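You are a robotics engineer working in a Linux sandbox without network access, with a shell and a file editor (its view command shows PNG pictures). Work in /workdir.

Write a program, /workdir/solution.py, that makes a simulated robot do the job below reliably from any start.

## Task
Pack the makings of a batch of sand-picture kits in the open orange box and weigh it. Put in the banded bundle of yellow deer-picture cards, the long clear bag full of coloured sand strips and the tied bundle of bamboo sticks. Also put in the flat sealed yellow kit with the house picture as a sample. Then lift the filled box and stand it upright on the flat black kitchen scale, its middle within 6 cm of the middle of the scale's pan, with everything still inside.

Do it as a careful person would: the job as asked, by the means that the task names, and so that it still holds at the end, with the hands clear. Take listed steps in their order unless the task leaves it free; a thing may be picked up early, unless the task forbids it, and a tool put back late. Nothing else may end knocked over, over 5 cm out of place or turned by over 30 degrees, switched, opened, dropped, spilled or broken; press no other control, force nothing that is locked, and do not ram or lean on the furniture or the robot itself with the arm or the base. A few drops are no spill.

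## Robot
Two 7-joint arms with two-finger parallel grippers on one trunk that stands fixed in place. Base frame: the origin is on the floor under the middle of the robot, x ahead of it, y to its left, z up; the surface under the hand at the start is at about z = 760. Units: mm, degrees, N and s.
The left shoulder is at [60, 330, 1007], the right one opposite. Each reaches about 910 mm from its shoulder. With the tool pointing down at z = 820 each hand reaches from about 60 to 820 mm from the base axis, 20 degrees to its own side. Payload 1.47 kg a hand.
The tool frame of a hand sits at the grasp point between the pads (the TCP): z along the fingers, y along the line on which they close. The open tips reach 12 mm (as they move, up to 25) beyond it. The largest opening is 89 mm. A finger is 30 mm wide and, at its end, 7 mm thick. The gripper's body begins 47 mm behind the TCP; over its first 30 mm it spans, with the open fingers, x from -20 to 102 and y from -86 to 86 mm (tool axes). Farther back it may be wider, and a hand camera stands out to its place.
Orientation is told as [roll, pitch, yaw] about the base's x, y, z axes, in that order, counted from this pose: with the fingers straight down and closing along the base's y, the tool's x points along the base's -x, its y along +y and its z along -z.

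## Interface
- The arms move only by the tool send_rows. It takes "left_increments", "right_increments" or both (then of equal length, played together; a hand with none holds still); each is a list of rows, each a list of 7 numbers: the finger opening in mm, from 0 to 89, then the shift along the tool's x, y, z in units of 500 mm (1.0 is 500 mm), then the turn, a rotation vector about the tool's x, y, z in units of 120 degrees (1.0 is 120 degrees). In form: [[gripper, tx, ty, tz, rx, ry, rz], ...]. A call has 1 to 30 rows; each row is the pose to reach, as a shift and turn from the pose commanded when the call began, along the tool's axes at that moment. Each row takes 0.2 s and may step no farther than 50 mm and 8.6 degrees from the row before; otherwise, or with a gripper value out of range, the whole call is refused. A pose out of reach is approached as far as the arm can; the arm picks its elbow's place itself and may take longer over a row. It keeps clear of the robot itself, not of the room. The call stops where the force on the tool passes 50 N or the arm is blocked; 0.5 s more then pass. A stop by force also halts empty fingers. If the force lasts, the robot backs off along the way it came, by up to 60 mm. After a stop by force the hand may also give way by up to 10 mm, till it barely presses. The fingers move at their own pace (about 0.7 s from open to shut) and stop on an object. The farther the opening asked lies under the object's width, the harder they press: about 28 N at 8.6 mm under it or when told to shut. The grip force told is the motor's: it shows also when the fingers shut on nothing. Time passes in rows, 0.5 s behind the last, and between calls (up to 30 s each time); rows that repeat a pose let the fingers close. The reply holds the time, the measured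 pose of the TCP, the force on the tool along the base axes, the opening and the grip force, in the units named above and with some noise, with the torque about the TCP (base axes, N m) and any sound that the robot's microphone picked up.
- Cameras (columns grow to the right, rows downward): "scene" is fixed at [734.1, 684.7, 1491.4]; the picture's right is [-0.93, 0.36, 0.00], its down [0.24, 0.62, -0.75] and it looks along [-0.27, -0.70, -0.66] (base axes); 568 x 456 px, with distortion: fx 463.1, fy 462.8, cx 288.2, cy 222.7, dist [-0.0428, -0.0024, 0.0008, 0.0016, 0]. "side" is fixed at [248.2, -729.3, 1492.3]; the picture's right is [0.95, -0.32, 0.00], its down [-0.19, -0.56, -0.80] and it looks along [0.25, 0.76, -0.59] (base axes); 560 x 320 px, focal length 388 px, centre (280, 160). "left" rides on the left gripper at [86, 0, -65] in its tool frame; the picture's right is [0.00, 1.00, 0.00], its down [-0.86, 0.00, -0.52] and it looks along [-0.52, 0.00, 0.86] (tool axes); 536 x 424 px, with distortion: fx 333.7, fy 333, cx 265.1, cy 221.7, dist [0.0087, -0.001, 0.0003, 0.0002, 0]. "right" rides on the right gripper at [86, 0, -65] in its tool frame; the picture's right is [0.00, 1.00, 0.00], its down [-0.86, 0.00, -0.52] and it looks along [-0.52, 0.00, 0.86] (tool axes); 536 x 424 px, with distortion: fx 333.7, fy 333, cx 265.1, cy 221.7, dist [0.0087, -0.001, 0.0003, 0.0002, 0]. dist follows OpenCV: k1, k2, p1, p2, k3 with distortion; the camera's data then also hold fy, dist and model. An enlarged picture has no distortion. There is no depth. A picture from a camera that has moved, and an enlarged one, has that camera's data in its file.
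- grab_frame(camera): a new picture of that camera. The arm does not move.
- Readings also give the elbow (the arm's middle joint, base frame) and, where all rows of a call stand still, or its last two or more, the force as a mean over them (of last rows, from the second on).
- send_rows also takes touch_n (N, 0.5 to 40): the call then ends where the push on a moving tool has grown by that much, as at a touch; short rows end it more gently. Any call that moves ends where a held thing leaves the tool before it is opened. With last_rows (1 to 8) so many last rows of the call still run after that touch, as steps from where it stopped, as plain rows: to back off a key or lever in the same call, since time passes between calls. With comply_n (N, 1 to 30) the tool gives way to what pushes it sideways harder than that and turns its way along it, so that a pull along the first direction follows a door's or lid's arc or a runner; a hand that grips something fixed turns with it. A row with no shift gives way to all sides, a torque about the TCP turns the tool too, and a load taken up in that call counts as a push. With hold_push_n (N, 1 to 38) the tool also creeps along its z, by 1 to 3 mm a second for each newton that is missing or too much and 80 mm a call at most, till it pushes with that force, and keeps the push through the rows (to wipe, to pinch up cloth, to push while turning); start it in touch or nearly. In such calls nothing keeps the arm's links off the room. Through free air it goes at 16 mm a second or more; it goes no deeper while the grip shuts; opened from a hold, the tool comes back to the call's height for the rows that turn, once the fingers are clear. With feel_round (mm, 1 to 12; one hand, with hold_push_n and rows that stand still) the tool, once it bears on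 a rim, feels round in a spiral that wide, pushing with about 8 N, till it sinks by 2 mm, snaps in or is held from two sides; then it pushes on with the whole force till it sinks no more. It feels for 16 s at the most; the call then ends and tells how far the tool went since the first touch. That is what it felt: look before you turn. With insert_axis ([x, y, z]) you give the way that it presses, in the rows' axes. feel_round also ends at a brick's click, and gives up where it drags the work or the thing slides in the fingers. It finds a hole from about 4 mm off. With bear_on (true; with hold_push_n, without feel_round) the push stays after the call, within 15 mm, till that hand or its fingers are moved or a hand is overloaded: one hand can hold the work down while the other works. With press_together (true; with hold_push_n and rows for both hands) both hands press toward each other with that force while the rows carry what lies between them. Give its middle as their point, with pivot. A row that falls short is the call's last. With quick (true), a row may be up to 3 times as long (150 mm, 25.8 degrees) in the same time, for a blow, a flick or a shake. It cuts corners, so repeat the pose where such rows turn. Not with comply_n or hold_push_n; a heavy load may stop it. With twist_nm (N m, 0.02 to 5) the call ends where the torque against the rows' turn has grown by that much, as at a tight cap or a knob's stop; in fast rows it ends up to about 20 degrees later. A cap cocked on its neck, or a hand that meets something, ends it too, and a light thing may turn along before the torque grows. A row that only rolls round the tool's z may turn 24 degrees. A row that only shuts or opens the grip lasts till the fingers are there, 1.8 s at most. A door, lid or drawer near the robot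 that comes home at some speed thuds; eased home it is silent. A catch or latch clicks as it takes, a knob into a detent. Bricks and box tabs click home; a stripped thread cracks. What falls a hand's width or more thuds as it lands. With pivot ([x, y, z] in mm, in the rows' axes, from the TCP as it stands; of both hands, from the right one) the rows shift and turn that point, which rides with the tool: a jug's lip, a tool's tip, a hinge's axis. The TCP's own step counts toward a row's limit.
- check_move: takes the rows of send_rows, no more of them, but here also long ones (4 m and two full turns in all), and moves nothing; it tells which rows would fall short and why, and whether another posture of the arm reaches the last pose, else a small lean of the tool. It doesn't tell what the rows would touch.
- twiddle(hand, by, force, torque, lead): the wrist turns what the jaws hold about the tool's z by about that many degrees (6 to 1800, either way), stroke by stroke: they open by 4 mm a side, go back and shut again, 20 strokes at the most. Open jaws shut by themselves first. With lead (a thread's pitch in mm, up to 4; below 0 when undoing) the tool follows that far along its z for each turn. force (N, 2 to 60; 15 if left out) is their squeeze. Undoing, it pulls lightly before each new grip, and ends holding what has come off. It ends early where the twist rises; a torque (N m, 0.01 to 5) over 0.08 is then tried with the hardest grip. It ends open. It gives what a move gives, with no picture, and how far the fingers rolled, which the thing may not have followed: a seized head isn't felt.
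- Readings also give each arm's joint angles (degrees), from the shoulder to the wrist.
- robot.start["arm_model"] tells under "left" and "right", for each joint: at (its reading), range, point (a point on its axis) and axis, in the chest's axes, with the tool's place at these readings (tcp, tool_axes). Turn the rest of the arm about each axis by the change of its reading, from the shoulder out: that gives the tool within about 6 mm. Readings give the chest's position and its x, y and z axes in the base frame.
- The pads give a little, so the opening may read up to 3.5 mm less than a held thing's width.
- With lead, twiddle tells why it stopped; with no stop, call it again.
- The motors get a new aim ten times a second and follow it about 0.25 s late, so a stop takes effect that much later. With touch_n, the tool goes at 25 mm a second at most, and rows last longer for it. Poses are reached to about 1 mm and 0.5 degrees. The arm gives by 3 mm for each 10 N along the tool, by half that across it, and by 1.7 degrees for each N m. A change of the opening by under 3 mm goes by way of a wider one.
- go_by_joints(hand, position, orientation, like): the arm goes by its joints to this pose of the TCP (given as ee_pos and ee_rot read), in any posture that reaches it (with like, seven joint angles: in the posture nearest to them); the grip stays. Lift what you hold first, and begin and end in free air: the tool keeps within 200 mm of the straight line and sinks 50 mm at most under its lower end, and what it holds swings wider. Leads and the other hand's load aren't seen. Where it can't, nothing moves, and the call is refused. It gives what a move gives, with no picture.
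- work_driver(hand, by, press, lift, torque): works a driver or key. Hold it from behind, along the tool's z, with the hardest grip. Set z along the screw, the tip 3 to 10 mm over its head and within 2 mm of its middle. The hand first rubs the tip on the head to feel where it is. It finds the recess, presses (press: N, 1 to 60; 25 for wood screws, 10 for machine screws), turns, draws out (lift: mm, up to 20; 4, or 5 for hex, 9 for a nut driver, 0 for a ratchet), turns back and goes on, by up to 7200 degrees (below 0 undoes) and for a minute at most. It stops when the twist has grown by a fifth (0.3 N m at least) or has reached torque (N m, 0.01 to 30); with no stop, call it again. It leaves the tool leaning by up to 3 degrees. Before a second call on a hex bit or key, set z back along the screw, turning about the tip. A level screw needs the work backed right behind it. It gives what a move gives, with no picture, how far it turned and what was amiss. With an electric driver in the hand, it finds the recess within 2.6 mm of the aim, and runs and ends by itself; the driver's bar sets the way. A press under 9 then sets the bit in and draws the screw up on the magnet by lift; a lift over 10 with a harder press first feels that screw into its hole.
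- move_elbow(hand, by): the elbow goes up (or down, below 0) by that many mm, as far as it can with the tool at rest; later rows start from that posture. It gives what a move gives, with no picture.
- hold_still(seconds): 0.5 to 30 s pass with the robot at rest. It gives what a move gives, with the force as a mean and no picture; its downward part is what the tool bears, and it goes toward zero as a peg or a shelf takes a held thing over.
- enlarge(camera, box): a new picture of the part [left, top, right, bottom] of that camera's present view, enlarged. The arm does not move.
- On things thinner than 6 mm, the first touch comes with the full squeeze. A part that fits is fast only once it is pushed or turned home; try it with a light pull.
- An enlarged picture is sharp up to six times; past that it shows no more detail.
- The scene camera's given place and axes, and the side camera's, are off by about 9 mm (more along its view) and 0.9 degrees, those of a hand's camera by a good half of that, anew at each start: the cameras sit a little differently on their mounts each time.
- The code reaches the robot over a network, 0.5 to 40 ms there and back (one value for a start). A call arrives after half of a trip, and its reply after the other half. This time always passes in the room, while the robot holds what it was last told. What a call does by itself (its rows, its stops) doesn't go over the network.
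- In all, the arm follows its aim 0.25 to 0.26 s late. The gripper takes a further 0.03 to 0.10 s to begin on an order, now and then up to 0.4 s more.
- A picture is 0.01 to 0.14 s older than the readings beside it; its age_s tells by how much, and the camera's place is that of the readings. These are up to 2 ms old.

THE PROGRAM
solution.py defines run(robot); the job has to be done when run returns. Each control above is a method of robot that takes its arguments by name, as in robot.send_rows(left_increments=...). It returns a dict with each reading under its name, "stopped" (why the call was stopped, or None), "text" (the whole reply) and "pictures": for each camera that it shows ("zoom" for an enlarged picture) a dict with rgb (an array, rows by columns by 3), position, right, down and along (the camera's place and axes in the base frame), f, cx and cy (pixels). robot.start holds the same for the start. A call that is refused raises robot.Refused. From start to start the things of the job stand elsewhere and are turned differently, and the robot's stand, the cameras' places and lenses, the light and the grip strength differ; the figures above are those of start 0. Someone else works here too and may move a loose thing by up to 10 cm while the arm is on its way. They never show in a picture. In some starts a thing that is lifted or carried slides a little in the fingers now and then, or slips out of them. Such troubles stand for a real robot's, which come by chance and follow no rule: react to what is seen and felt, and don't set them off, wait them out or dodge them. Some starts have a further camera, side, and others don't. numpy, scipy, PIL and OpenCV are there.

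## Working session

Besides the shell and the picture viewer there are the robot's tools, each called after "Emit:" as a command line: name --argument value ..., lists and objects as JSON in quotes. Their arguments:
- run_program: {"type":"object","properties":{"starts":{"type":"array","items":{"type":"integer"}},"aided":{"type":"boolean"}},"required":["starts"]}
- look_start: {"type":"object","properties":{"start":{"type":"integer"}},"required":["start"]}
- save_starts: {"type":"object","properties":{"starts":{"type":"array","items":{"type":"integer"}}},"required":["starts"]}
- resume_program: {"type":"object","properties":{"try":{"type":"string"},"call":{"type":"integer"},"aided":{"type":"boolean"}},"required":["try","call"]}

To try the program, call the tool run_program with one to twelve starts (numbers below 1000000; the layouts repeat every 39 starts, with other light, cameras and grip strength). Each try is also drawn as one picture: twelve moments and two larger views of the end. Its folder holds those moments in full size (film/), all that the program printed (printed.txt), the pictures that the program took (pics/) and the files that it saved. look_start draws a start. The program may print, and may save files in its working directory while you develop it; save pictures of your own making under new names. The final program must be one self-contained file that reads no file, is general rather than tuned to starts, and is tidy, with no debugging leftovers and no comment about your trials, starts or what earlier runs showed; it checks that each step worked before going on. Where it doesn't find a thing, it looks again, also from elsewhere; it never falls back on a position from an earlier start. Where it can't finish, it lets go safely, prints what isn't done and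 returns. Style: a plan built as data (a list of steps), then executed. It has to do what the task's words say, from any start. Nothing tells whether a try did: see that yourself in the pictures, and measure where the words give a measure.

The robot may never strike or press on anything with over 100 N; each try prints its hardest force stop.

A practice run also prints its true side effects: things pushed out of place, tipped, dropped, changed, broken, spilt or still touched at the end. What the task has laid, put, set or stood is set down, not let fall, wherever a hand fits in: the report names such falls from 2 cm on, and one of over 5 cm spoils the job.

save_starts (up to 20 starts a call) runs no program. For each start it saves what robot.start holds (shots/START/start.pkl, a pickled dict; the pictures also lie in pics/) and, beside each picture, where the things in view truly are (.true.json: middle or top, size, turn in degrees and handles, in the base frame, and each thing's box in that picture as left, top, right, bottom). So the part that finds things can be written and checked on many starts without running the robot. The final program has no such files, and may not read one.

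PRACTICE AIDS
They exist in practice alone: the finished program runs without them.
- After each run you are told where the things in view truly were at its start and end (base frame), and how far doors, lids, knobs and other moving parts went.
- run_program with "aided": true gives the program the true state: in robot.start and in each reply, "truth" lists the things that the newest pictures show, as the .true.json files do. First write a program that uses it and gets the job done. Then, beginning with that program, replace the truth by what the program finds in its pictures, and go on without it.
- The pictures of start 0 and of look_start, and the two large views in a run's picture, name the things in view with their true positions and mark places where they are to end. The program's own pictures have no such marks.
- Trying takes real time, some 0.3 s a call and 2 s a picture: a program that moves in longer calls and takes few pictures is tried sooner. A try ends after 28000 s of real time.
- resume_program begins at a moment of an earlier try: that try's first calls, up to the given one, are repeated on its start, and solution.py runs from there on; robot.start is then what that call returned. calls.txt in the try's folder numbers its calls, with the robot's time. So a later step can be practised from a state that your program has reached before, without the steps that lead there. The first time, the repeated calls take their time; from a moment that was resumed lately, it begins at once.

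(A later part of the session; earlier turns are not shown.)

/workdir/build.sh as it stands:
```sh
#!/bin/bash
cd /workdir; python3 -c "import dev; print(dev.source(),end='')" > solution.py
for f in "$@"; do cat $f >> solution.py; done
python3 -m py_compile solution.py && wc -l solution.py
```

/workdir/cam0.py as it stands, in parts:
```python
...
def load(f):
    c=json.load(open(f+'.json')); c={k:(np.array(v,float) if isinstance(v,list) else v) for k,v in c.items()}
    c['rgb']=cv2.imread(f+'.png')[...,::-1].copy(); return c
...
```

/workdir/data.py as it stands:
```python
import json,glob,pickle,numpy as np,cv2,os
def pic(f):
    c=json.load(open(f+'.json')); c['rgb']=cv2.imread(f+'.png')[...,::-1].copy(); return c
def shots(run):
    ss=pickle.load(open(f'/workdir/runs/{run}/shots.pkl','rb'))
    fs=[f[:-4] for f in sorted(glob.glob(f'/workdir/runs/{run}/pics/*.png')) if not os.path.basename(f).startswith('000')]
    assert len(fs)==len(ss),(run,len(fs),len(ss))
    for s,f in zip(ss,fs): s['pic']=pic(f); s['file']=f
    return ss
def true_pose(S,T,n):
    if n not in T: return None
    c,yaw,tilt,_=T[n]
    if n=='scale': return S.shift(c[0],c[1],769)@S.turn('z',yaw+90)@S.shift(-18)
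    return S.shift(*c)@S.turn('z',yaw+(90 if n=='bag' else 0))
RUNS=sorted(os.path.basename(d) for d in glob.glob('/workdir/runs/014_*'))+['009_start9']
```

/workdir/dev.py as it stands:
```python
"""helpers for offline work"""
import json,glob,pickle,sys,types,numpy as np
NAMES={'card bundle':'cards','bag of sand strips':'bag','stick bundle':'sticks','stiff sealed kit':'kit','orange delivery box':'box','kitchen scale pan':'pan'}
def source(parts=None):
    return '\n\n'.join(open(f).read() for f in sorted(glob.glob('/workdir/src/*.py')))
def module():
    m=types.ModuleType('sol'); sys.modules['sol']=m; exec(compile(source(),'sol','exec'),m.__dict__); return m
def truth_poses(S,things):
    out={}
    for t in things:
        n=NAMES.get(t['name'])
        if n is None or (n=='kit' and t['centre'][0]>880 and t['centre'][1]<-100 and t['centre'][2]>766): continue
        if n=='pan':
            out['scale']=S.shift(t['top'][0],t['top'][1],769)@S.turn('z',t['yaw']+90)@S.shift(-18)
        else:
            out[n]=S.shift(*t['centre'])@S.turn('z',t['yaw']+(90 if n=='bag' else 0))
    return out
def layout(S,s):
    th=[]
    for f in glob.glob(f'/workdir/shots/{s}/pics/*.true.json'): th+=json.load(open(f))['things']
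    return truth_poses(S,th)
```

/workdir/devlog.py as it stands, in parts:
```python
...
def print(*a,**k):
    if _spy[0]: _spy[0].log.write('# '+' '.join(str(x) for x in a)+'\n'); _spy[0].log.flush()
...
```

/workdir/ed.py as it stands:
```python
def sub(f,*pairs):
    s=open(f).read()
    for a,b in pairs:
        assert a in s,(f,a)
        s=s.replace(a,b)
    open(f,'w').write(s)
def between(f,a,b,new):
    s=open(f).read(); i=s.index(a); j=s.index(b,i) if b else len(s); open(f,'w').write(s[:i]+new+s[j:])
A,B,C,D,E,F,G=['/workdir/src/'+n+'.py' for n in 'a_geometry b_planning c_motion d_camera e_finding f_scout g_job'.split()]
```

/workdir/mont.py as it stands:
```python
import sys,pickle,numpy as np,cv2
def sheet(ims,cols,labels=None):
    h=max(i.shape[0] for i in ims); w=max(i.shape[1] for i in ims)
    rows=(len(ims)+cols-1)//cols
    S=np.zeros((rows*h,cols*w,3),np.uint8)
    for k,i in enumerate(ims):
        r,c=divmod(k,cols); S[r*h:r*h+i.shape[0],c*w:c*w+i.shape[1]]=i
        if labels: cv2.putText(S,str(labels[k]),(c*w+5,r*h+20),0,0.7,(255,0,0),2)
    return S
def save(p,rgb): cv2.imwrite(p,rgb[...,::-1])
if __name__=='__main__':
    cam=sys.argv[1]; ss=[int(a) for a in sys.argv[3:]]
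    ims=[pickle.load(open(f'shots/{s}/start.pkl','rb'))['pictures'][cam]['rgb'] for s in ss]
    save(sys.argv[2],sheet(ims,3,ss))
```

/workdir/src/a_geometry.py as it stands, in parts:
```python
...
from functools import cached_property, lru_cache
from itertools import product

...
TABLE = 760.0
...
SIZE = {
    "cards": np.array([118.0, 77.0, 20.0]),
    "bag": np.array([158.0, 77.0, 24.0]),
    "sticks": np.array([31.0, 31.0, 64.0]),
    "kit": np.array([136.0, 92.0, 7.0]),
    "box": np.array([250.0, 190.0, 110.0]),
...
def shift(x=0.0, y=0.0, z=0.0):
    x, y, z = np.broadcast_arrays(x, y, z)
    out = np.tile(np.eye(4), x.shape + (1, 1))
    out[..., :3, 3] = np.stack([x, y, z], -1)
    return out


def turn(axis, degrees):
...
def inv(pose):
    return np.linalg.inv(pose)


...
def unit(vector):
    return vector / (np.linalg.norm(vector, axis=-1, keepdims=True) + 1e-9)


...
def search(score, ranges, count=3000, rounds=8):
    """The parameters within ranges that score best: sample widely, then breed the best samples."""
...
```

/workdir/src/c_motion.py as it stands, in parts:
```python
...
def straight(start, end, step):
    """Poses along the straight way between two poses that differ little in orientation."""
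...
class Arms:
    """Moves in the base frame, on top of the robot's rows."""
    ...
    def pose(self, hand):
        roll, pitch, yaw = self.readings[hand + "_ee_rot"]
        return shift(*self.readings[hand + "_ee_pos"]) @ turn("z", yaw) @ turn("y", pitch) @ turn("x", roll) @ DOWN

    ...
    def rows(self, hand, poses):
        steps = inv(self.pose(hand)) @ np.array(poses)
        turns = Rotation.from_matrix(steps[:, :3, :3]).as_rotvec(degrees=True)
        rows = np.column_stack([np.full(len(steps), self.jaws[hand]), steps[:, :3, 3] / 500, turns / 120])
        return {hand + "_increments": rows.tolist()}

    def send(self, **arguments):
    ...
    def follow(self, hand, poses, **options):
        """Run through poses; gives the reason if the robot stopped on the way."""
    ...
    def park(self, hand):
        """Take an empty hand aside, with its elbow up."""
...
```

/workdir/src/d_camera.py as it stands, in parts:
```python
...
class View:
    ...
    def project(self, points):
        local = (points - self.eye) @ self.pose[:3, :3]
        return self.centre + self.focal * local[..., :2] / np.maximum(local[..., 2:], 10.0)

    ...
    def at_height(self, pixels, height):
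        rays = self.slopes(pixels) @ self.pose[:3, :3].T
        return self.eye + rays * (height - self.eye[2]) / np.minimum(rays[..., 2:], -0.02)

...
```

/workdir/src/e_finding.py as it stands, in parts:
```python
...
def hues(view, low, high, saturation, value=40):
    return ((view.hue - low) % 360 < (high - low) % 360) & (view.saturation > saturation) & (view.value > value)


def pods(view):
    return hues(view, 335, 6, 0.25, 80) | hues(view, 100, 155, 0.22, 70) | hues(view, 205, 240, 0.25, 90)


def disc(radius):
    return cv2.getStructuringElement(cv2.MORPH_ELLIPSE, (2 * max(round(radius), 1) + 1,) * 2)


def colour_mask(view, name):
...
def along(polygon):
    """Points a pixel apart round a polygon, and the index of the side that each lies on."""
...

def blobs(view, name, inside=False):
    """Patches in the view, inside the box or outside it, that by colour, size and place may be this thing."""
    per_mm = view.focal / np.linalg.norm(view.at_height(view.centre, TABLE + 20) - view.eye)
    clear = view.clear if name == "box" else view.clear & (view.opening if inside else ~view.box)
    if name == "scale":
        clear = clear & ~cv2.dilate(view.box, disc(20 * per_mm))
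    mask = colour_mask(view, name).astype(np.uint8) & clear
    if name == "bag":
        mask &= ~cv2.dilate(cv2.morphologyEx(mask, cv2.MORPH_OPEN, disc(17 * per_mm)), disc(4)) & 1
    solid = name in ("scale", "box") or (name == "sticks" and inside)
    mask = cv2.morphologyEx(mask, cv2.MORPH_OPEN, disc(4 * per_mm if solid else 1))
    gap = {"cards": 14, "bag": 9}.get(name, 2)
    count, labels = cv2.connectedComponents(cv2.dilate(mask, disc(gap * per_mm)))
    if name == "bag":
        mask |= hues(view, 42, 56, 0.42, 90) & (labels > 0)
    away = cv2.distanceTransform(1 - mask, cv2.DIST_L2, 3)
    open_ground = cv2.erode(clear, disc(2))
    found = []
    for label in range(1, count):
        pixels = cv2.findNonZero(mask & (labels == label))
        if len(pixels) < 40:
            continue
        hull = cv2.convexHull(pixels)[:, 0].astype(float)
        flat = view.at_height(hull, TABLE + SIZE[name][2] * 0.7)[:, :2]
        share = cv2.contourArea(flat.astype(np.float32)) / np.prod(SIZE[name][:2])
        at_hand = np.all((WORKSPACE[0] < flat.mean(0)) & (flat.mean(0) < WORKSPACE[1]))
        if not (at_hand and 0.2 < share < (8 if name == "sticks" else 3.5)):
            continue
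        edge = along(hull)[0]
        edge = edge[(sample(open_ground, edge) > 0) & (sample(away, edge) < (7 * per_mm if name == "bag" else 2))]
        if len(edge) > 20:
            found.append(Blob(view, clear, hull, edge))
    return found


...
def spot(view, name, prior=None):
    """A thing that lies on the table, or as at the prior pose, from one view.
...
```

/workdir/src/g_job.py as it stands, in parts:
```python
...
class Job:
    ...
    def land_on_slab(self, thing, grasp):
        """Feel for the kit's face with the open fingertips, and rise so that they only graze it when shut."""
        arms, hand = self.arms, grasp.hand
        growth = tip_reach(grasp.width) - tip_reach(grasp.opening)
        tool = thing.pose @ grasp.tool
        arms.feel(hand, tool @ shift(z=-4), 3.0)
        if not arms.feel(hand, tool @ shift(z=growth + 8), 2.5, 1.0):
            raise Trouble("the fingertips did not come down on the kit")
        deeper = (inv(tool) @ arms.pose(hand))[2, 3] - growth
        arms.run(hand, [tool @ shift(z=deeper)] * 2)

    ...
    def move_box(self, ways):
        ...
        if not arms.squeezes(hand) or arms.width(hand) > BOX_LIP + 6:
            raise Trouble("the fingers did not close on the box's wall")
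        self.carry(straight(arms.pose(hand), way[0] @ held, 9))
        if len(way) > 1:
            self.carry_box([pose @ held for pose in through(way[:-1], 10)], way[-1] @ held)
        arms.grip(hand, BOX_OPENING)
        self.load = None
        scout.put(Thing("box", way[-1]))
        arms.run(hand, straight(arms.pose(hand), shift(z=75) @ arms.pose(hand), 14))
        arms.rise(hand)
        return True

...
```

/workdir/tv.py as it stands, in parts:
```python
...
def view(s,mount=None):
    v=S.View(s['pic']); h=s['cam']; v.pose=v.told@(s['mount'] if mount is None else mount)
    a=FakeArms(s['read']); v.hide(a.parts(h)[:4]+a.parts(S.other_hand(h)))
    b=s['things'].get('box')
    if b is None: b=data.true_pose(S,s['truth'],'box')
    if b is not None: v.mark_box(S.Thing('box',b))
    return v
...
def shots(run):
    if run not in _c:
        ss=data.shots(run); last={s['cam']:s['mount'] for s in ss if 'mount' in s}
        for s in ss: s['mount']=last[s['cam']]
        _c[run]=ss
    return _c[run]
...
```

```bash
cd /workdir && L(){ grep -v "grab_ [a-z]*$" runs/025_start$1/log.txt | grep -B$3 -A$4 -m1 "$2" | cut -c1-250 | sed 's/ q\[[^]]*\]//'; echo; }; L 70 "box sagged" 22 0 | grep -v "~"; L 45 "did not close" 9 0; L 62 "no way with the bag" 9 14; L 62 "fell short" 4 3
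```

```text
203 send_ t486.4 l n8 [644.0,83.6,924.7] [-0.1,0.2,-177.2] F[0.4,0.9,0.2] M0.01 w64.7 f0.0
204 send_ t489.9 l n15 [672.3,167.5,1109.7] [0.2,24.2,102.8] F[0.2,-0.1,0.1] M0.02 w88.9 f0.0
# Done: put the sealed house kit in the box
206 go_by t492.8 l n0 [329.7,479.6,1079.6] [0.0,-0.1,59.9] F[-0.1,0.4,1.0] M0.01 w88.9 f0.1
207 send_ t498.4 r n25 [637.6,92.1,1110.7] [0.2,24.0,-151.6] F[0.6,0.0,-0.5] M0.05 w88.5 f0.0
209 send_ t501.8 r n14 [547.5,-242.3,1096.8] [19.3,21.2,-75.9] F[-0.2,-0.7,-1.0] M0.02 w88.5 f0.1
211 send_ t508.2 l n27 [494.9,431.2,1155.8] [0.2,-16.4,-132.1] F[-0.4,-0.7,-0.7] M0.04 w88.9 f0.0
212 send_ t510.9 l n11 [559.8,411.1,1183.2] [0.1,-23.1,-67.7] F[0.5,-0.2,0.6] M0.02 w88.9 f0.2
214 check every row is in reach
215 send_ t514.0 r n12 [592.2,109.2,929.1] [0.0,5.4,-85.5] F[-0.2,-1.0,0.0] M0.04 w34.5 f0.0
217 send_ t518.0 r n17 touch [593.8,109.3,857.5] [0.1,5.4,-85.5] F[-0.1,0.7,-0.4] M0.01 w34.5 f0.0
218 send_ t519.8 r n4 [594.5,109.7,858.7] [1.4,5.4,-85.5] F[-0.4,-1.1,2.2] M0.84 w10.0 f27.8
219 send_ t522.4 r n10 [593.5,108.7,927.0] [7.6,5.1,-84.6] F[1.1,0.2,-2.4] M0.21 w10.2 f28.1 >> cards[651,102,800]y-135t18 box[664,115,839]y-85t18 bag[659,118,820]y35t18 sticks[717,190,799]y27t18 kit[666,90,835]y3t18
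# Trying to stand the filled box on the scale: the box sagged in the fingers

104 check every row is in reach
  ~ grasp left score 14.7 at [-40.  -5.  21.] pitch 0 place [737.  27. 815.] h-2 lean 1
105 send_ t252.4 l n16 [458.7,227.3,811.6] [-0.2,0.0,-68.7] F[-0.5,-0.3,-0.1] M0.03 w76.9 f0.0
  ~ spot kit 0.71 0.99 [440.6 263.2 763.5]
  ~ stays_put True
107 send_ t254.3 l n7 touch [459.0,227.4,788.9] [-0.2,0.0,-68.7] F[-0.6,0.3,1.0] M0.02 w76.9 f0.1
108 send_ t257.5 l n20 touch [458.9,227.1,779.7] [-0.1,0.0,-68.7] F[-0.5,-0.3,1.8] M0.02 w76.9 f0.2 STOP stopped in row 13 (left hand): the force on the tool changed by as much as 
109 send_ t258.4 l n2 [458.6,226.0,785.8] [0.4,0.0,-68.2] F[0.9,-0.5,-0.1] M0.06 w76.9 f0.0
110 send_ t260.1 l n4 [460.1,225.2,790.7] [0.7,-0.1,-68.2] F[-1.0,-1.6,11.1] M0.07 w41.5 f1.7 >> kit[444,264,763]y113t0
# Trying to put the sealed house kit in the box: the fingers did not close on the kit as they should

52 send_ t125.4 r n8 [594.0,-145.0,1181.4] [-17.8,-19.5,89.7] F[-0.4,-0.2,0.2] M0.01 w88.9 f0.0
54 go_by t131.0 r n0 [329.9,-480.2,1079.7] [0.1,0.0,-60.1] F[0.4,-0.7,-0.3] M0.04 w88.9 f0.0
55 send_ t134.4 l n14 [500.8,82.0,984.8] [0.3,24.4,67.1] F[0.5,0.0,-0.2] M0.04 w89.0 f0.0
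  ~ spot bag 0.97 0.95 [479.6  37.1 772. ]
  ~ record bag[479.6, 37.1, 772.0] h68 s0
  ~ spot sticks 0.00 0.00 
  ~ spot kit 0.00 0.00 
57 check left hand would fall short: row 24, 25, 26, 27, 28, 29, 30 (row 24: joint 7 at its end (1 is at the shoulder); short by 5.0 mm and 93.0 degrees; another posture of the arm reaches the last pose)
58 check left hand would fall short: row 13, 14, 15, 16, 17, 18, 19 (row 13: joint 7 at its end (1 is at the shoulder); short by 1.0 mm and 36.0 degrees; another posture of the arm reaches the last pose)
# Trying to put the bag of sand strips in the box: the left hand had no way with the bag
59 send_ t139.3 l n17 [688.8,160.3,1111.4] [0.1,24.2,160.2] F[0.0,0.4,0.3] M0.02 w89.0 f0.0
  ~ spot box 1.00 0.99 [736.5 142.  815. ]
  ~ record box[736.5, 142.0, 815.0] h86 s0
61 go_by t142.8 l n0 [329.8,480.4,1080.1] [0.1,0.1,60.0] F[0.6,0.4,1.1] M0.01 w89.0 f0.0
62 send_ t148.7 r n27 [537.3,-217.3,1159.2] [-14.0,-15.4,134.6] F[0.6,0.2,-0.5] M0.03 w88.9 f0.1
63 send_ t150.8 r n8 [592.5,-148.2,1181.4] [-18.3,-19.3,90.1] F[0.4,0.1,-0.1] M0.02 w88.9 f0.0
65 go_by t156.4 r n0 [330.0,-479.9,1080.3] [0.2,0.0,-60.1] F[0.6,-0.4,0.3] M0.05 w88.9 f0.1
66 send_ t162.3 l n27 [446.4,28.5,993.1] [0.1,22.2,-132.5] F[-0.5,0.3,-0.3] M0.06 w89.0 f0.1
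67 send_ t163.4 l n3 [454.4,-5.6,987.7] [0.0,23.6,-119.5] F[0.3,0.9,0.2] M0.04 w89.0 f0.0
  ~ spot bag 0.99 0.97 [482.1  35.1 772. ]
  ~ record bag[482.1, 35.1, 772.0] h68 s0
  ~ spot sticks 0.00 0.00 
  ~ spot kit 0.00 0.00 
69 check every row is in reach

155 send_ t378.9 l n10 touch [637.3,-191.4,881.9] [-9.1,20.6,86.9] F[-0.7,0.3,-0.3] M0.08 w10.2 f24.7 STOP stopped in row 8 (left hand): the force on the tool changed by as much as w >> cards[735,-213,792]y-133t0 box[727,-19
  ~ lower high 5.9
156 send_ t381.2 l n4 [637.4,-191.0,880.8] [-9.1,20.6,86.9] F[0.6,0.1,-0.1] M0.03 w34.2 f0.0
157 send_ t383.9 l n8 [635.6,-191.2,943.7] [-9.1,20.6,86.9] F[-1.1,0.3,-0.6] M0.02 w34.2 f0.0 | left hand out of reach, approached as far as the arm can: row 7 (row 7: the arm would meet the other arm; short by 9.0 mm and 0.
# Trying to stand the filled box on the scale: the left arm fell short
158 send_ t388.6 l n21 [328.9,481.0,1080.5] [0.0,-0.3,60.2] F[-0.1,1.1,0.1] M0.01 w88.5 f0.2
159 go_by t392.8 l n0 [329.3,480.1,1079.5] [-0.1,0.1,59.9] F[-1.2,0.0,-0.3] M0.03 w88.5 f0.1
160 send_ t397.1 r n19 [674.9,-189.9,1129.1] [0.1,24.1,179.0] F[0.5,0.2,1.0] M0.02 w88.9 f0.0
```

```bash
cd /workdir && L(){ grep -v "grab_ [a-z]*$" runs/025_start$1/log.txt | grep -B$3 -A$4 -m1 "$2" | cut -c1-250 | sed 's/ q\[[^]]*\]//'; echo; }; L 70 "cards slipped" 1 60 | grep  "~ [erf]\|#\|>>\|spot cards" ; L 64 "no hand" 26 0 | grep "check\|>>\|#"; grep -B6 -m1 "no way" runs/025_start67/log.txt | grep -v "~ spot" | cut -c1-200; python3 - <<'E'
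import glob,re,numpy as np
R=[];M=[]
for f in glob.glob('runs/0[12][5-9]_*/log.txt'):
    L=[l for l in open(f) if ' send_ ' in l]
    for a,b,c in zip(L,L[1:],L[2:]):
        if ' n2 ' in b and 'touch' in a and 'w7' in b:
            z=[float(re.search(r'\[.*?,.*?,(.*?)\]',l)[1]) for l in (a,b,c)]
            R.append(z+[float(re.search(r'F\[.*?,.*?,(.*?)\]',c)[1]),float(re.search(r' w([\d.]+)',c)[1])])
    for l in L:
        m=re.search(r',9[23]\d\.\d\].* M([\d.]+) w(9|10)\.\d f2',l)
        if m: M.append(float(m[1]))
R=np.array(R); print(len(R)); print(np.percentile(R,[0,10,50,90,100],axis=0).round(1)); print(R[np.argsort(R[:,1])][[0,1,2,-5,-4,-3,-2,-1]]); print(np.percentile(M,[0,2,10,50,90,100]))
E
```

```text
38 send_ t83.6 r n30 [529.6,-46.8,919.6] [0.2,18.6,135.1] F[-0.4,0.2,0.5] M0.01 w60.8 f0.0 STOP stopped in row 19 (right hand): the held thing left the tool; the commanded | heard: thud >> cards[483,-79,770]y112t0
# Trying to put the bundle of deer cards in the box: the cards slipped out of the fingers
  ~ record box[682.0, 117.0, 815.0] h95 s0
  ~ find_in_box None shown {'cards': 0, 'bag': 0, 'sticks': 0, 'kit': 0}
  ~ examine cards [475. -80. 770.] -> cards[481.9, -78.5, 770.0] h113 s0 0.86 True
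  ~ record cards[481.9, -78.5, 770.0] h113 s0
  ~ record box[682.3, 116.1, 815.0] h95 s0
  ~ spot cards 0.00 0.00 
# Trying to put the bundle of deer cards in the box: did not see the cards at the expected place
  ~ record box[682.1, 116.9, 815.0] h95 s0
  ~ find_in_box None shown {'cards': 0, 'bag': 0, 'sticks': 0, 'kit': 0}
  ~ examine cards [486. -20. 770.] -> cards[482.4, -78.5, 770.0] h113 s0 0.85 True
  ~ record cards[482.4, -78.5, 770.0] h113 s0
  ~ record box[681.6, 117.3, 815.0] h95 s0
  ~ spot cards 0.00 0.00 
# Trying to put the bundle of deer cards in the box: did not see the cards at the expected place
  ~ record box[682.5, 116.3, 815.0] h95 s0
  ~ find_in_box None shown {'cards': 0, 'bag': 0, 'sticks': 0, 'kit': 0}
  ~ examine cards [478. -78. 770.] -> cards[482.2, -78.5, 770.0] h113 s0 0.86 True
  ~ record cards[482.2, -78.5, 770.0] h113 s0
  ~ record box[682.3, 117.2, 815.0] h95 s0
122 check right hand would fall short: row 25, 26, 27, 28, 29, 30 (row 25: joint 7 at its end (1 is at the shoulder); short by 1.0 mm and 36.0 degrees; another posture of the arm reaches the last pose)
126 check left hand would fall short: row 25, 26, 27, 28, 29, 30 (row 25: joint 7 at its end (1 is at the shoulder); short by 0.0 mm and 95.0 degrees; another posture of the arm reaches the last pose)
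129 check right hand would fall short: row 23, 24, 25, 26, 27, 28, 29, 30 (row 23: joint 7 at its end (1 is at the shoulder); short by 8.0 mm and 91.0 degrees; another posture of the arm reaches the last pose)
130 check right hand would fall short: row 11 (row 11: the arm is stretched; short by 42.0 mm and 334.0 degrees; another posture of the arm reaches the last pose)
133 check every row is in reach
137 send_ t300.2 l n4 [722.6,143.6,858.3] [1.3,3.2,-175.4] F[-1.0,1.1,2.6] M0.72 w10.3 f21.3 >> bag[728,54,796]y64t0
138 send_ t303.7 l n15 [612.1,112.9,858.6] [0.2,3.4,-174.8] F[2.1,0.7,1.7] M0.73 w10.3 f21.8 >> cards[617,25,775]y49t0 box[620,24,816]y-174t0 bag[619,24,797]y65t0 sticks[690,67,797]y6t0 kit[599,31,812]y21t0
# Trying to stand the filled box on the scale: no hand could take the box to the scale from where it stood
  ~ box_has_moved False
97 send_ t192.2 l n17 touch [651.2,40.2,858.2] [0.0,-0.1,89.8] F[-0.1,-0.1,-1.0] M0.02 w34.4 f0.1 q[23,43,4,71,-3,64,-62]
98 send_ t193.9 l n4 [652.0,39.9,859.6] [-1.4,-0.1,89.9] F[-0.1,1.4,2.5] M0.73 w9.9 f27.9 q[23,42,4,73,-3,62,-61]
99 send_ t197.4 l n15 [541.9,6.4,860.4] [-0.1,-0.1,89.5] F[0.5,0.5,1.6] M0.87 w10.0 f28.2 q[28,27,6,98,-4,54,-54] >> cards[634,-14,775]y-140t1 box[631,6,816]y-90t1 bag[633,12,797]y-150t1
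100 send_ t199.2 l n4 [541.1,6.4,859.2] [1.5,-0.1,89.5] F[-0.5,-1.2,-0.6] M0.01 w33.8 f0.0 q[27,28,7,96,-3,56,-54]
101 send_ t201.3 l n8 [541.2,5.5,935.0] [1.4,-0.1,89.5] F[0.0,-0.7,1.0] M0.02 w33.8 f0.1 q[27,23,7,90,-2,66,-54]
# Trying to put the bundle of bamboo sticks in the box: the left hand had no way with the sticks
43
[[779.4 783.5 784.8  -1.   41.5]
 [779.5 784.1 785.    0.   55.8]
 [779.6 784.5 785.1   1.9  56. ]
 [779.8 785.2 785.4   3.3  56.3]
 [779.9 785.8 790.7  11.1  56.5]]
[[7.796e+02 7.835e+02 7.851e+02 1.400e+00 5.600e+01]
 [7.796e+02 7.839e+02 7.851e+02 2.900e+00 5.590e+01]
 [7.797e+02 7.840e+02 7.855e+02 1.500e+00 5.590e+01]
 [7.796e+02 7.852e+02 7.854e+02 1.100e+00 5.590e+01]
 [7.797e+02 7.852e+02 7.853e+02 5.000e-01 5.620e+01]
 [7.799e+02 7.852e+02 7.852e+02 5.000e-01 5.650e+01]
 [7.798e+02 7.854e+02 7.856e+02 0.000e+00 5.630e+01]
 [7.797e+02 7.858e+02 7.907e+02 1.110e+01 4.150e+01]]
[0.21   0.3604 0.38   0.41   0.45   0.47  ]
```

```bash
cd /workdir && grep -B14 -m1 "^122 check" runs/025_start64/log.txt | grep send_ | cut -c1-170; grep -A12 -m1 "^122 check" runs/025_start64/log.txt | grep "send_\|go_by" | cut -c1-170; grep -B3 "spot cards 0.00" runs/025_start70/log.txt | grep grab_; python3 - <<'E'
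import pickle,glob
s=pickle.load(open(glob.glob('shots/0/start.pkl')[0],'rb'))
for h in('left','right'): print([ (j['range']) for j in s['arm_model'][h]['joints']] if isinstance(s['arm_model'][h],dict) and 'joints' in s['arm_model'][h] else s['arm_model'][h])
E
```

```text
115 send_ t265.9 r n26 [681.7,33.8,1109.3] [-0.1,24.4,-155.2] F[-0.7,-0.4,-0.4] M0.02 w88.5 f0.1 q[11,38,37,53,-28,70,17]
117 send_ t269.3 r n14 [598.8,-242.0,1101.5] [19.1,21.0,-76.8] F[-0.1,0.0,-0.4] M0.02 w88.5 f0.0 q[-57,0,57,101,25,65,-107]
119 send_ t275.7 l n27 [528.9,376.5,1158.8] [11.6,-15.7,-135.7] F[0.3,-0.3,-0.2] M0.01 w88.7 f0.1 q[-23,7,9,77,17,102,34]
120 send_ t278.0 l n9 [587.4,344.3,1181.9] [14.8,-20.7,-86.1] F[0.0,0.0,-0.8] M0.03 w88.7 f0.1 q[-19,0,8,87,22,79,84]
123 send_ t284.1 r n27 [581.5,-246.2,1164.1] [5.7,-12.6,115.3] F[-0.7,0.3,0.2] M0.04 w88.5 f0.1 q[-17,36,49,40,-15,119,84]
124 send_ t286.4 r n9 [607.5,-241.5,1182.7] [1.7,-22.7,64.9] F[-0.2,0.1,0.1] M0.04 w88.5 f0.0 q[-36,14,45,73,9,85,122]
127 send_ t287.9 l n4 [582.0,343.4,1179.3] [21.6,-17.3,-94.5] F[1.0,0.3,-0.5] M0.04 w88.7 f0.1 q[-19,-4,8,94,23,73,74]
131 send_ t290.5 r n9 [577.5,-234.3,1178.1] [-24.7,-15.9,98.3] F[0.2,-1.0,0.0] M0.00 w88.5 f0.1 q[-46,-12,43,100,29,67,77]
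134 send_ t294.4 l n16 [722.8,143.5,929.0] [0.0,3.2,-175.1] F[0.6,0.0,0.0] M0.03 w33.5 f0.1 q[5,48,20,55,-17,75,28]
59 grab_ left
79 grab_ right
{'at': [71.42, -37.97, -29.38, 120.19, -17.62, 93.85, -133.75], 'range': [[-175.0, 175.0], [-116.0, 118.0], [-175.0, 175.0], [-3.0, 181.0], [-175.0, 175.0], [-95.0, 178.0], [-175.0, 175.0]], 'point': [[60.0, 330.0, 0.0], [60.0, 330.0, 0.0], [2.6, 500.9, 231.0], [38.5, 474.9, 259.1], [288.2, 247.8, 355.8], [288.2, 247.8, 355.8], [340.8, 192.9, 258.8]], 'axis': [[0.0, 0.0, -1.0], [0.9479, 0.3187, 0.0], [0.1961, -0.5832, -0.7883], [0.7027, 0.6442, -0.3019], [-0.6897, 0.7209, -0.067], [0.7226, 0.6913, 0.0002], [-0.0001, -0.0002, 1.0]], 'slides': [False, False, False, False, False, False, False], 'tcp': [340.8, 192.9, 109.0], 'tool_axes': [[-1.0, 0.0003, -0.0001], [0.0003, 1.0, 0.0002], [0.0001, 0.0002, -1.0]]}
{'at': [51.96, -14.76, -13.5, 98.73, -3.43, 95.64, -141.43], 'range': [[-175.0, 175.0], [-116.0, 118.0], [-175.0, 175.0], [-3.0, 181.0], [-175.0, 175.0], [-95.0, 178.0], [-175.0, 175.0]], 'point': [[60.0, -330.0, 0.0], [60.0, -330.0, 0.0], [14.0, -388.8, 283.3], [54.1, -357.5, 296.3], [317.5, -153.4, 407.0], [317.5, -153.4, 407.0], [377.0, -106.0, 310.0]], 'axis': [[0.0, 0.0, 1.0], [-0.7876, 0.6162, 0.0], [-0.157, -0.2007, 0.967], [-0.6268, 0.7769, 0.0595], [0.7782, 0.6203, 0.0982], [-0.6233, 0.782, -0.0001], [0.0, -0.0001, -1.0]], 'slides': [False, False, False, False, False, False, False], 'tcp': [377.0, -106.0, 160.2], 'tool_axes': [[-1.0, 0.0002, 0.0], [0.0002, 1.0, -0.0001], [0.0, -0.0001, -1.0]]}
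```

```bash
cd /workdir && grep -B2 "spot cards 0.00" runs/025_start70/log.txt | grep "grab_\|send_" | cut -c1-100; OMP_NUM_THREADS=1 python3 tv.py cards 025_start70:59,79,100; cat > x_chk.py <<'E'
def run(robot):
    arms=Arms(robot); h='left'; arms.park(h); p=arms.pose(h); print(arms.readings[h+'_joint angles'])
    for tilt in (0,20):
      for sgn in (1,-1):
        poses=[shift(*(p[:3,3]+[a/3,-a/3,0]))@turn('y',tilt*min(a/100,1))@turn('z',sgn*a)@shift(*-p[:3,3])@p for a in np.linspace(10,280,20)]
        rows=np.array(arms.rows(h,poses)[h+'_increments'])
        print(tilt,sgn,'wrapped',robot.check_move(left_increments=rows.tolist())['text'][:170])
        for i in range(1,len(rows)):
            r=rows[i,4:]; alt=r-3*unit(r)
            if np.linalg.norm(alt-rows[i-1,4:])<np.linalg.norm(r-rows[i-1,4:]): rows[i,4:]=alt
        try: print(tilt,sgn,'unwrapped',robot.check_move(left_increments=rows.tolist())['text'][:170])
        except Exception as e: print(e)
E
./build.sh x_chk.py
```

```text
58 send_ t137.2 l n16 [459.0,-31.2,985.9] [0.7,23.8,113.5] F[-0.5,0.1,0.4] M0.04 w88.8 f0.1 q[-2,-1,
59 grab_ left
78 send_ t181.5 r n4 [459.8,-31.8,984.0] [0.2,23.9,116.9] F[-0.4,0.2,0.4] M0.02 w88.7 f0.0 q[-67,-59
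79 grab_ right
025_start70 59 None [0. 0.] ([483.0, -79.0, 770.0], 112.0, 0, [760.0, 780.0])
025_start70 79 None [0. 0.] ([483.0, -79.0, 770.0], 112.0, 0, [760.0, 780.0])
025_start70 99 [481.9 -79.3 770. ] [0.87 0.85] ([483.0, -79.0, 770.0], 112.0, 0, [760.0, 780.0])
1727 solution.py
```

View /workdir/v/a.png

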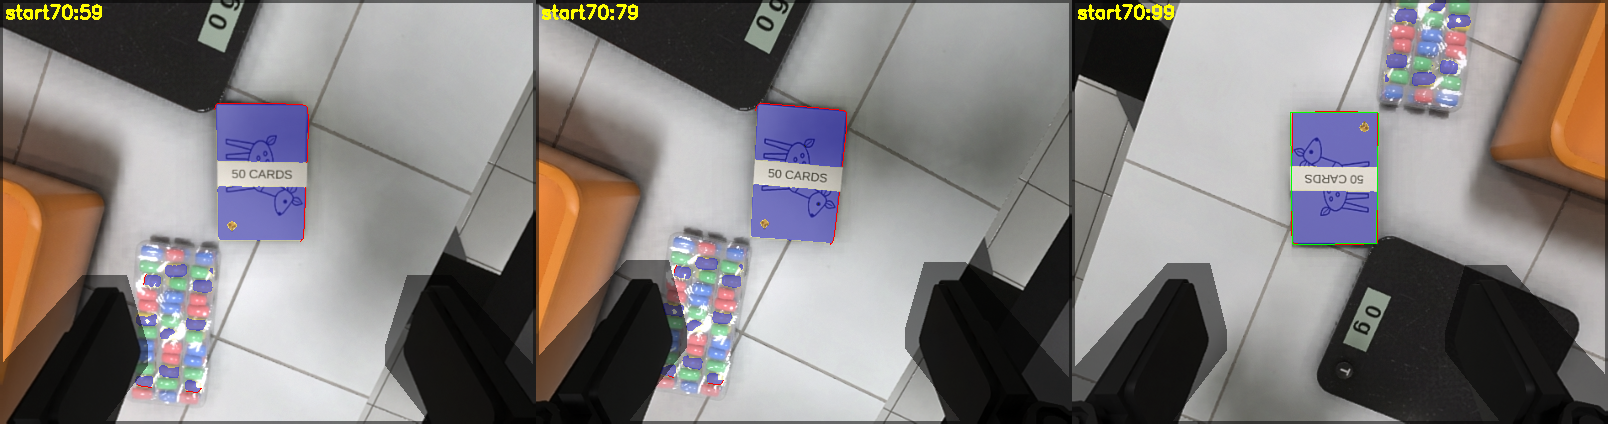

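Emit:
run_program --starts '[0]' --aided true

```text
start 0: the program ran to its end; ended at 2 s after 9 calls; force stops 0; side effects: none; picture: runs/026_start0/film.png
truly, at the start (base frame, mm): card bundle middle [384.0, -177.0, 770.0], turned 28.0 degrees; orange delivery box middle [711.0, 66.0, 815.0], turned -8.0 degrees; bag of sand strips middle [351.0, 45.0, 772.0], turned -4.0 degrees; stick bundle middle [794.0, 278.0, 792.0], turned 36.0 degrees; stiff sealed kit middle [462.0, 237.0, 764.0], turned 46.0 degrees; kitchen scale pan top [668.0, -290.0, 778.0], turned -90.0 degrees
truly, at the end (base frame, mm): card bundle middle [384.0, -177.0, 770.0], turned 28.0 degrees; orange delivery box middle [711.0, 66.0, 815.0], turned -8.0 degrees; bag of sand strips middle [351.0, 45.0, 772.0], turned -4.0 degrees; stick bundle middle [794.0, 278.0, 792.0], turned 36.0 degrees; stiff sealed kit middle [462.0, 237.0, 764.0], turned 46.0 degrees; kitchen scale pan top [668.0, -290.0, 778.0], turned -90.0 degrees
[-15.8, -33.8, -9.6, 128.4, -5.3, 84.8, -143.3]
0 1 wrapped left hand would fall short: row 13, 14, 15, 16, 17 (row 13: the arm would meet the robot's body; short by 1.0 mm and 59.0 degrees; another posture of the arm reaches the 
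0 1 unwrapped every row is in reach
0 -1 wrapped left hand would fall short: row 9, 10, 11, 12, 13 (row 9: the arm would meet the robot's body; short by 2.0 mm and 4.0 degrees; another posture of the arm reaches the las
0 -1 unwrapped left hand would fall short: row 9, 10, 11, 12, 13, 14, 15, 16, 17, 18, 19, 20 (row 9: the arm would meet the robot's body; short by 2.0 mm and 4.0 degrees; another postur
20 1 wrapped left hand would fall short: row 13, 14, 15, 16, 17 (row 13: the arm would meet the robot's body; short by 1.0 mm and 50.0 degrees; another posture of the arm reaches the 
20 1 unwrapped every row is in reach
20 -1 wrapped left hand would fall short: row 10, 11, 12, 13 (row 10: the arm would meet the robot's body; short by 6.0 mm and 14.0 degrees; another posture of the arm reaches the last
20 -1 unwrapped left hand would fall short: row 10, 11, 12, 13, 14, 15, 16, 17, 18, 19, 20 (row 10: the arm would meet the robot's body; short by 6.0 mm and 14.0 degrees; another posture
```

```bash
cd /workdir && cat > t_reg.py <<'E'
import tv,sys,glob,os,numpy as np,pickle
S=tv.S; name=sys.argv[1]; out={}
for d in sorted(glob.glob('runs/025_*'))[int(sys.argv[3])::2]:
    run=os.path.basename(d)
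    for s in tv.shots(run):
        t=s['truth'].get(name)
        if not t or t[0][2]>775 or t[2]>3 or t[0][0]>600: continue
        v=tv.view(s); p=v.project(np.array(t[0]))
        if not(40<p[0]<500 and 40<p[1]<380): continue
        r=S.spot(v,name); out[run,s['n']]=(None if r[0] is None else round(float(np.linalg.norm(r[0][:2,3]-t[0][:2])),1),round(r[1],2),round(r[2],2))
pickle.dump(out,open(f'/tmp/reg_{sys.argv[2]}_{sys.argv[3]}.pkl','wb'))
E
export OMP_NUM_THREADS=1; python3 t_reg.py cards old 0 & python3 t_reg.py cards old 1; wait
python3 - <<'E'
from ed import *
sub(A,('from itertools import product','from itertools import combinations, product'))
between(E,'def blobs(view','    away = cv2.dist','''def broad_parts(mask, per_mm):
    """The connected parts of a mask that are wider than a sand pod."""
    closed = cv2.morphologyEx(mask, cv2.MORPH_CLOSE, disc(per_mm))
    labels = cv2.connectedComponents(closed)[1]
    cores = np.unique(labels[cv2.distanceTransform(closed, cv2.DIST_L2, 3) > 10 * per_mm])
    return [mask & (labels == label) for label in cores]


def groups(view, name, mask, per_mm):
    """Masks of the pieces that may belong to one thing. The band parts the cards in two; the bag is all pods."""
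    if name == "bag":
        mask = mask & ~cv2.dilate(cv2.morphologyEx(mask, cv2.MORPH_OPEN, disc(17 * per_mm)), disc(4))
    halves = broad_parts(mask, per_mm) if name == "cards" else []
    if name == "cards":
        mask = sum(halves, 0 * mask)
    count, labels = cv2.connectedComponents(cv2.dilate(mask, disc({"cards": 14, "bag": 9}.get(name, 2) * per_mm)))
    if name == "bag":
        mask = mask | hues(view, 42, 56, 0.42, 90)
    for label in range(1, count):
        yield mask & (labels == label)
        near = [half for half in halves if half[labels == label].any()]
        if len(near) > 2:
            yield from (first | second for first, second in combinations(near, 2))


def blobs(view, name, inside=False):
    """Patches in the view, inside the box or outside it, that by colour, size and place may be this thing."""
    per_mm = view.focal / np.linalg.norm(view.at_height(view.centre, TABLE + 20) - view.eye)
    clear = view.clear if name == "box" else view.clear & (view.opening if inside else ~view.box)
    if name == "scale":
        clear = clear & ~cv2.dilate(view.box, disc(20 * per_mm))
    solid = name in ("scale", "box") or (name == "sticks" and inside)
    mask = colour_mask(view, name).astype(np.uint8) & clear
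    mask = cv2.morphologyEx(mask, cv2.MORPH_OPEN, disc(4 * per_mm if solid else 1))
''')
sub(E,('''    away = cv2.distanceTransform(1 - mask, cv2.DIST_L2, 3)
''',''),
('''    for label in range(1, count):
        pixels = cv2.findNonZero(mask & (labels == label))
        if len(pixels) < 40:
            continue
        hull = cv2.convexHull(pixels)[:, 0].astype(float)
''','''    for group in groups(view, name, mask, per_mm):
        if cv2.countNonZero(group) < 40:
            continue
        hull = cv2.convexHull(cv2.findNonZero(group))[:, 0].astype(float)
'''),
('''        edge = along(hull)[0]
''','''        edge, away = along(hull)[0], cv2.distanceTransform(1 - group, cv2.DIST_L2, 3)
'''))
sub(C,('''        turns = Rotation.from_matrix(steps[:, :3, :3]).as_rotvec(degrees=True)
''','''        turns = Rotation.from_matrix(steps[:, :3, :3]).as_rotvec(degrees=True)
        for before, now in zip(turns, turns[1:]):
            now[:] = min(now, now - 360 * unit(now), key=lambda way_round: np.linalg.norm(way_round - before))
'''))
sub(G,('deeper = (inv(tool) @ arms.pose(hand))[2, 3] - growth\n','deeper = (inv(tool) @ arms.pose(hand))[2, 3] - growth + 1\n'),
('rise so that they only graze it when shut','rise so that they bear on it lightly when shut'),
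('arms.run(hand, straight(arms.pose(hand), shift(z=75)','arms.follow(hand, straight(arms.pose(hand), shift(z=75)'))
E
python3 t_reg.py cards new 0 & python3 t_reg.py cards new 1; wait
python3 - <<'E'
import pickle
o={};n={}
for i in '01': o.update(pickle.load(open(f'/tmp/reg_old_{i}.pkl','rb'))); n.update(pickle.load(open(f'/tmp/reg_new_{i}.pkl','rb')))
print(len(o))
for k in o:
    if abs(o[k][1]-n[k][1])>0.07: print(k,o[k],n[k])
E
```

```text
149
('025_start40', 34) (10.8, np.float64(0.53), np.float64(0.73)) (None, 0.0, 0.0)
('025_start40', 48) (2.1, np.float64(0.56), np.float64(0.71)) (2.1, np.float64(0.43), np.float64(0.55))
('025_start40', 72) (2.6, np.float64(0.55), np.float64(0.83)) (None, 0.0, 0.0)
('025_start70', 49) (None, 0.0, 0.0) (1.8, np.float64(0.86), np.float64(0.83))
('025_start70', 59) (None, 0.0, 0.0) (1.6, np.float64(0.88), np.float64(0.86))
('025_start70', 64) (None, 0.0, 0.0) (0.2, np.float64(0.88), np.float64(0.85))
('025_start70', 70) (None, 0.0, 0.0) (1.2, np.float64(0.9), np.float64(0.86))
('025_start70', 75) (None, 0.0, 0.0) (0.4, np.float64(0.88), np.float64(0.81))
('025_start70', 79) (None, 0.0, 0.0) (0.7, np.float64(0.88), np.float64(0.86))
('025_start70', 97) (None, 0.0, 0.0) (0.4, np.float64(0.89), np.float64(0.82))
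```

```bash
cd /workdir && OMP_NUM_THREADS=1 python3 tv.py cards 025_start40:34,48,72; grep -A2 "^\(34\|48\|72\) grab" runs/025_start40/log.txt | cut -c1-80
```

```text
025_start40 34 None [0. 0.] ([477.0, -391.0, 770.0], 1.0, 0, [760.0, 780.0])
025_start40 48 [ 473.1 -344.9  770. ] [0.42 0.53] ([473.0, -343.0, 770.0], 2.0, 0, [760.0, 780.0])
025_start40 72 None [0. 0.] ([526.0, -286.0, 770.0], -17.0, 0, [760.0, 780.0])
34 grab_ right >> cards[477,-391,770]y1t0
  ~ spot cards 0.53 0.73 [ 472.7 -400.9  770. ]
  ~ stays_put False
--
48 grab_ right
  ~ spot cards 0.56 0.71 [ 472.3 -345.   770. ]
  ~ stays_put True
--
72 grab_ right
  ~ spot cards 0.55 0.83 [ 525.1 -288.4  770. ]
  ~ stays_put True
```

View /workdir/v/a.png

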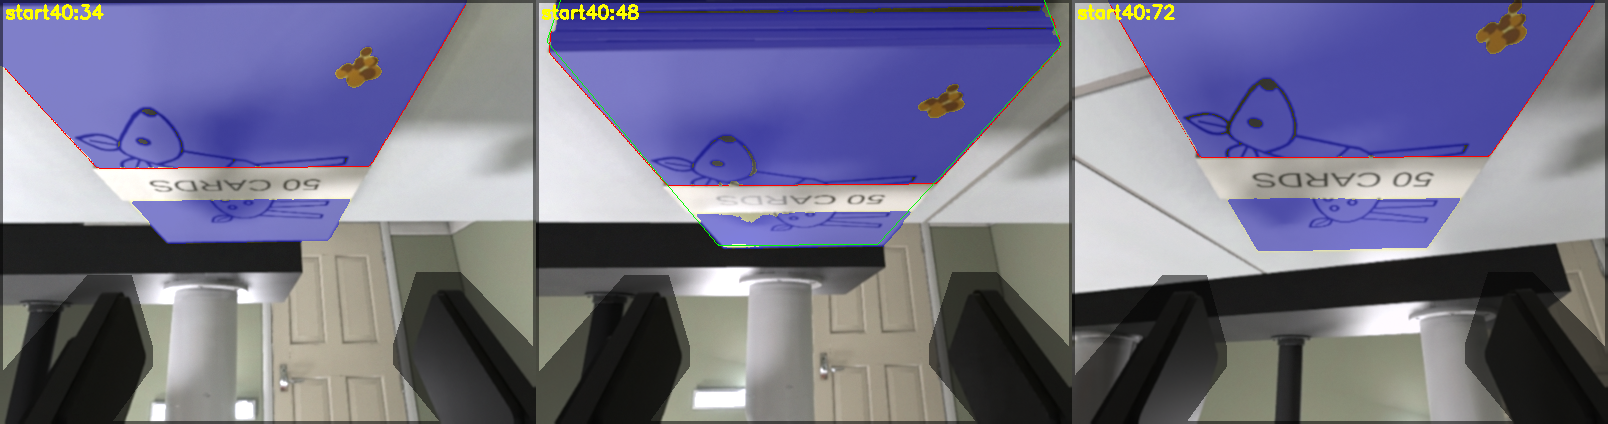

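```bash
cd /workdir && export OMP_NUM_THREADS=1; python3 - <<'E'
from ed import *
between(E,'def broad_parts','def groups','''def footprint(view, mask, height):
    """A mask's convex outline in the picture, and where that lies on a level plane."""
    hull = cv2.convexHull(cv2.findNonZero(mask))[:, 0].astype(float)
    return hull, view.at_height(hull, height)[:, :2].astype(np.float32)


def broad_parts(view, mask):
    """The connected parts of a mask that are much larger than a sand pod."""
    count, labels, stats, _ = cv2.connectedComponentsWithStats(mask)
    parts = [mask & (labels == label) for label in range(1, count) if stats[label, cv2.CC_STAT_AREA] > 40]
    return [part for part in parts if cv2.contourArea(footprint(view, part, TABLE + 20)[1]) > 900]


''')
sub(E,('broad_parts(mask, per_mm) if','broad_parts(view, mask) if'),
('''        hull = cv2.convexHull(cv2.findNonZero(group))[:, 0].astype(float)
        flat = view.at_height(hull, TABLE + SIZE[name][2] * 0.7)[:, :2]
        share = cv2.contourArea(flat.astype(np.float32)) / np.prod(SIZE[name][:2])
''','''        hull, flat = footprint(view, group, TABLE + SIZE[name][2] * 0.7)
        share = cv2.contourArea(flat) / np.prod(SIZE[name][:2])
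'''))
E
python3 t_reg.py cards new 0 & python3 t_reg.py cards new 1; wait
cat > cmp.py <<'E'
import pickle
o={};n={}
for i in '01': o.update(pickle.load(open(f'/tmp/reg_old_{i}.pkl','rb'))); n.update(pickle.load(open(f'/tmp/reg_new_{i}.pkl','rb')))
print(len(o),sum(v[0] is None for v in n.values()))
for k in o:
    if abs(o[k][1]-n[k][1])>0.07: print(*k,*o[k],'|',*n[k])
E
python3 cmp.py; ./build.sh devlog.py devlog2.py
```

```text
149 12
025_start70 49 None 0.0 0.0 | 1.8 0.86 0.83
025_start70 59 None 0.0 0.0 | 1.6 0.88 0.86
025_start70 64 None 0.0 0.0 | 0.2 0.88 0.85
025_start70 70 None 0.0 0.0 | 1.2 0.9 0.86
025_start70 75 None 0.0 0.0 | 0.4 0.88 0.81
025_start70 79 None 0.0 0.0 | 0.7 0.88 0.86
025_start70 83 1.6 0.71 0.76 | 1.6 0.6 0.64
025_start70 97 None 0.0 0.0 | 0.4 0.89 0.82
1818 solution.py
```

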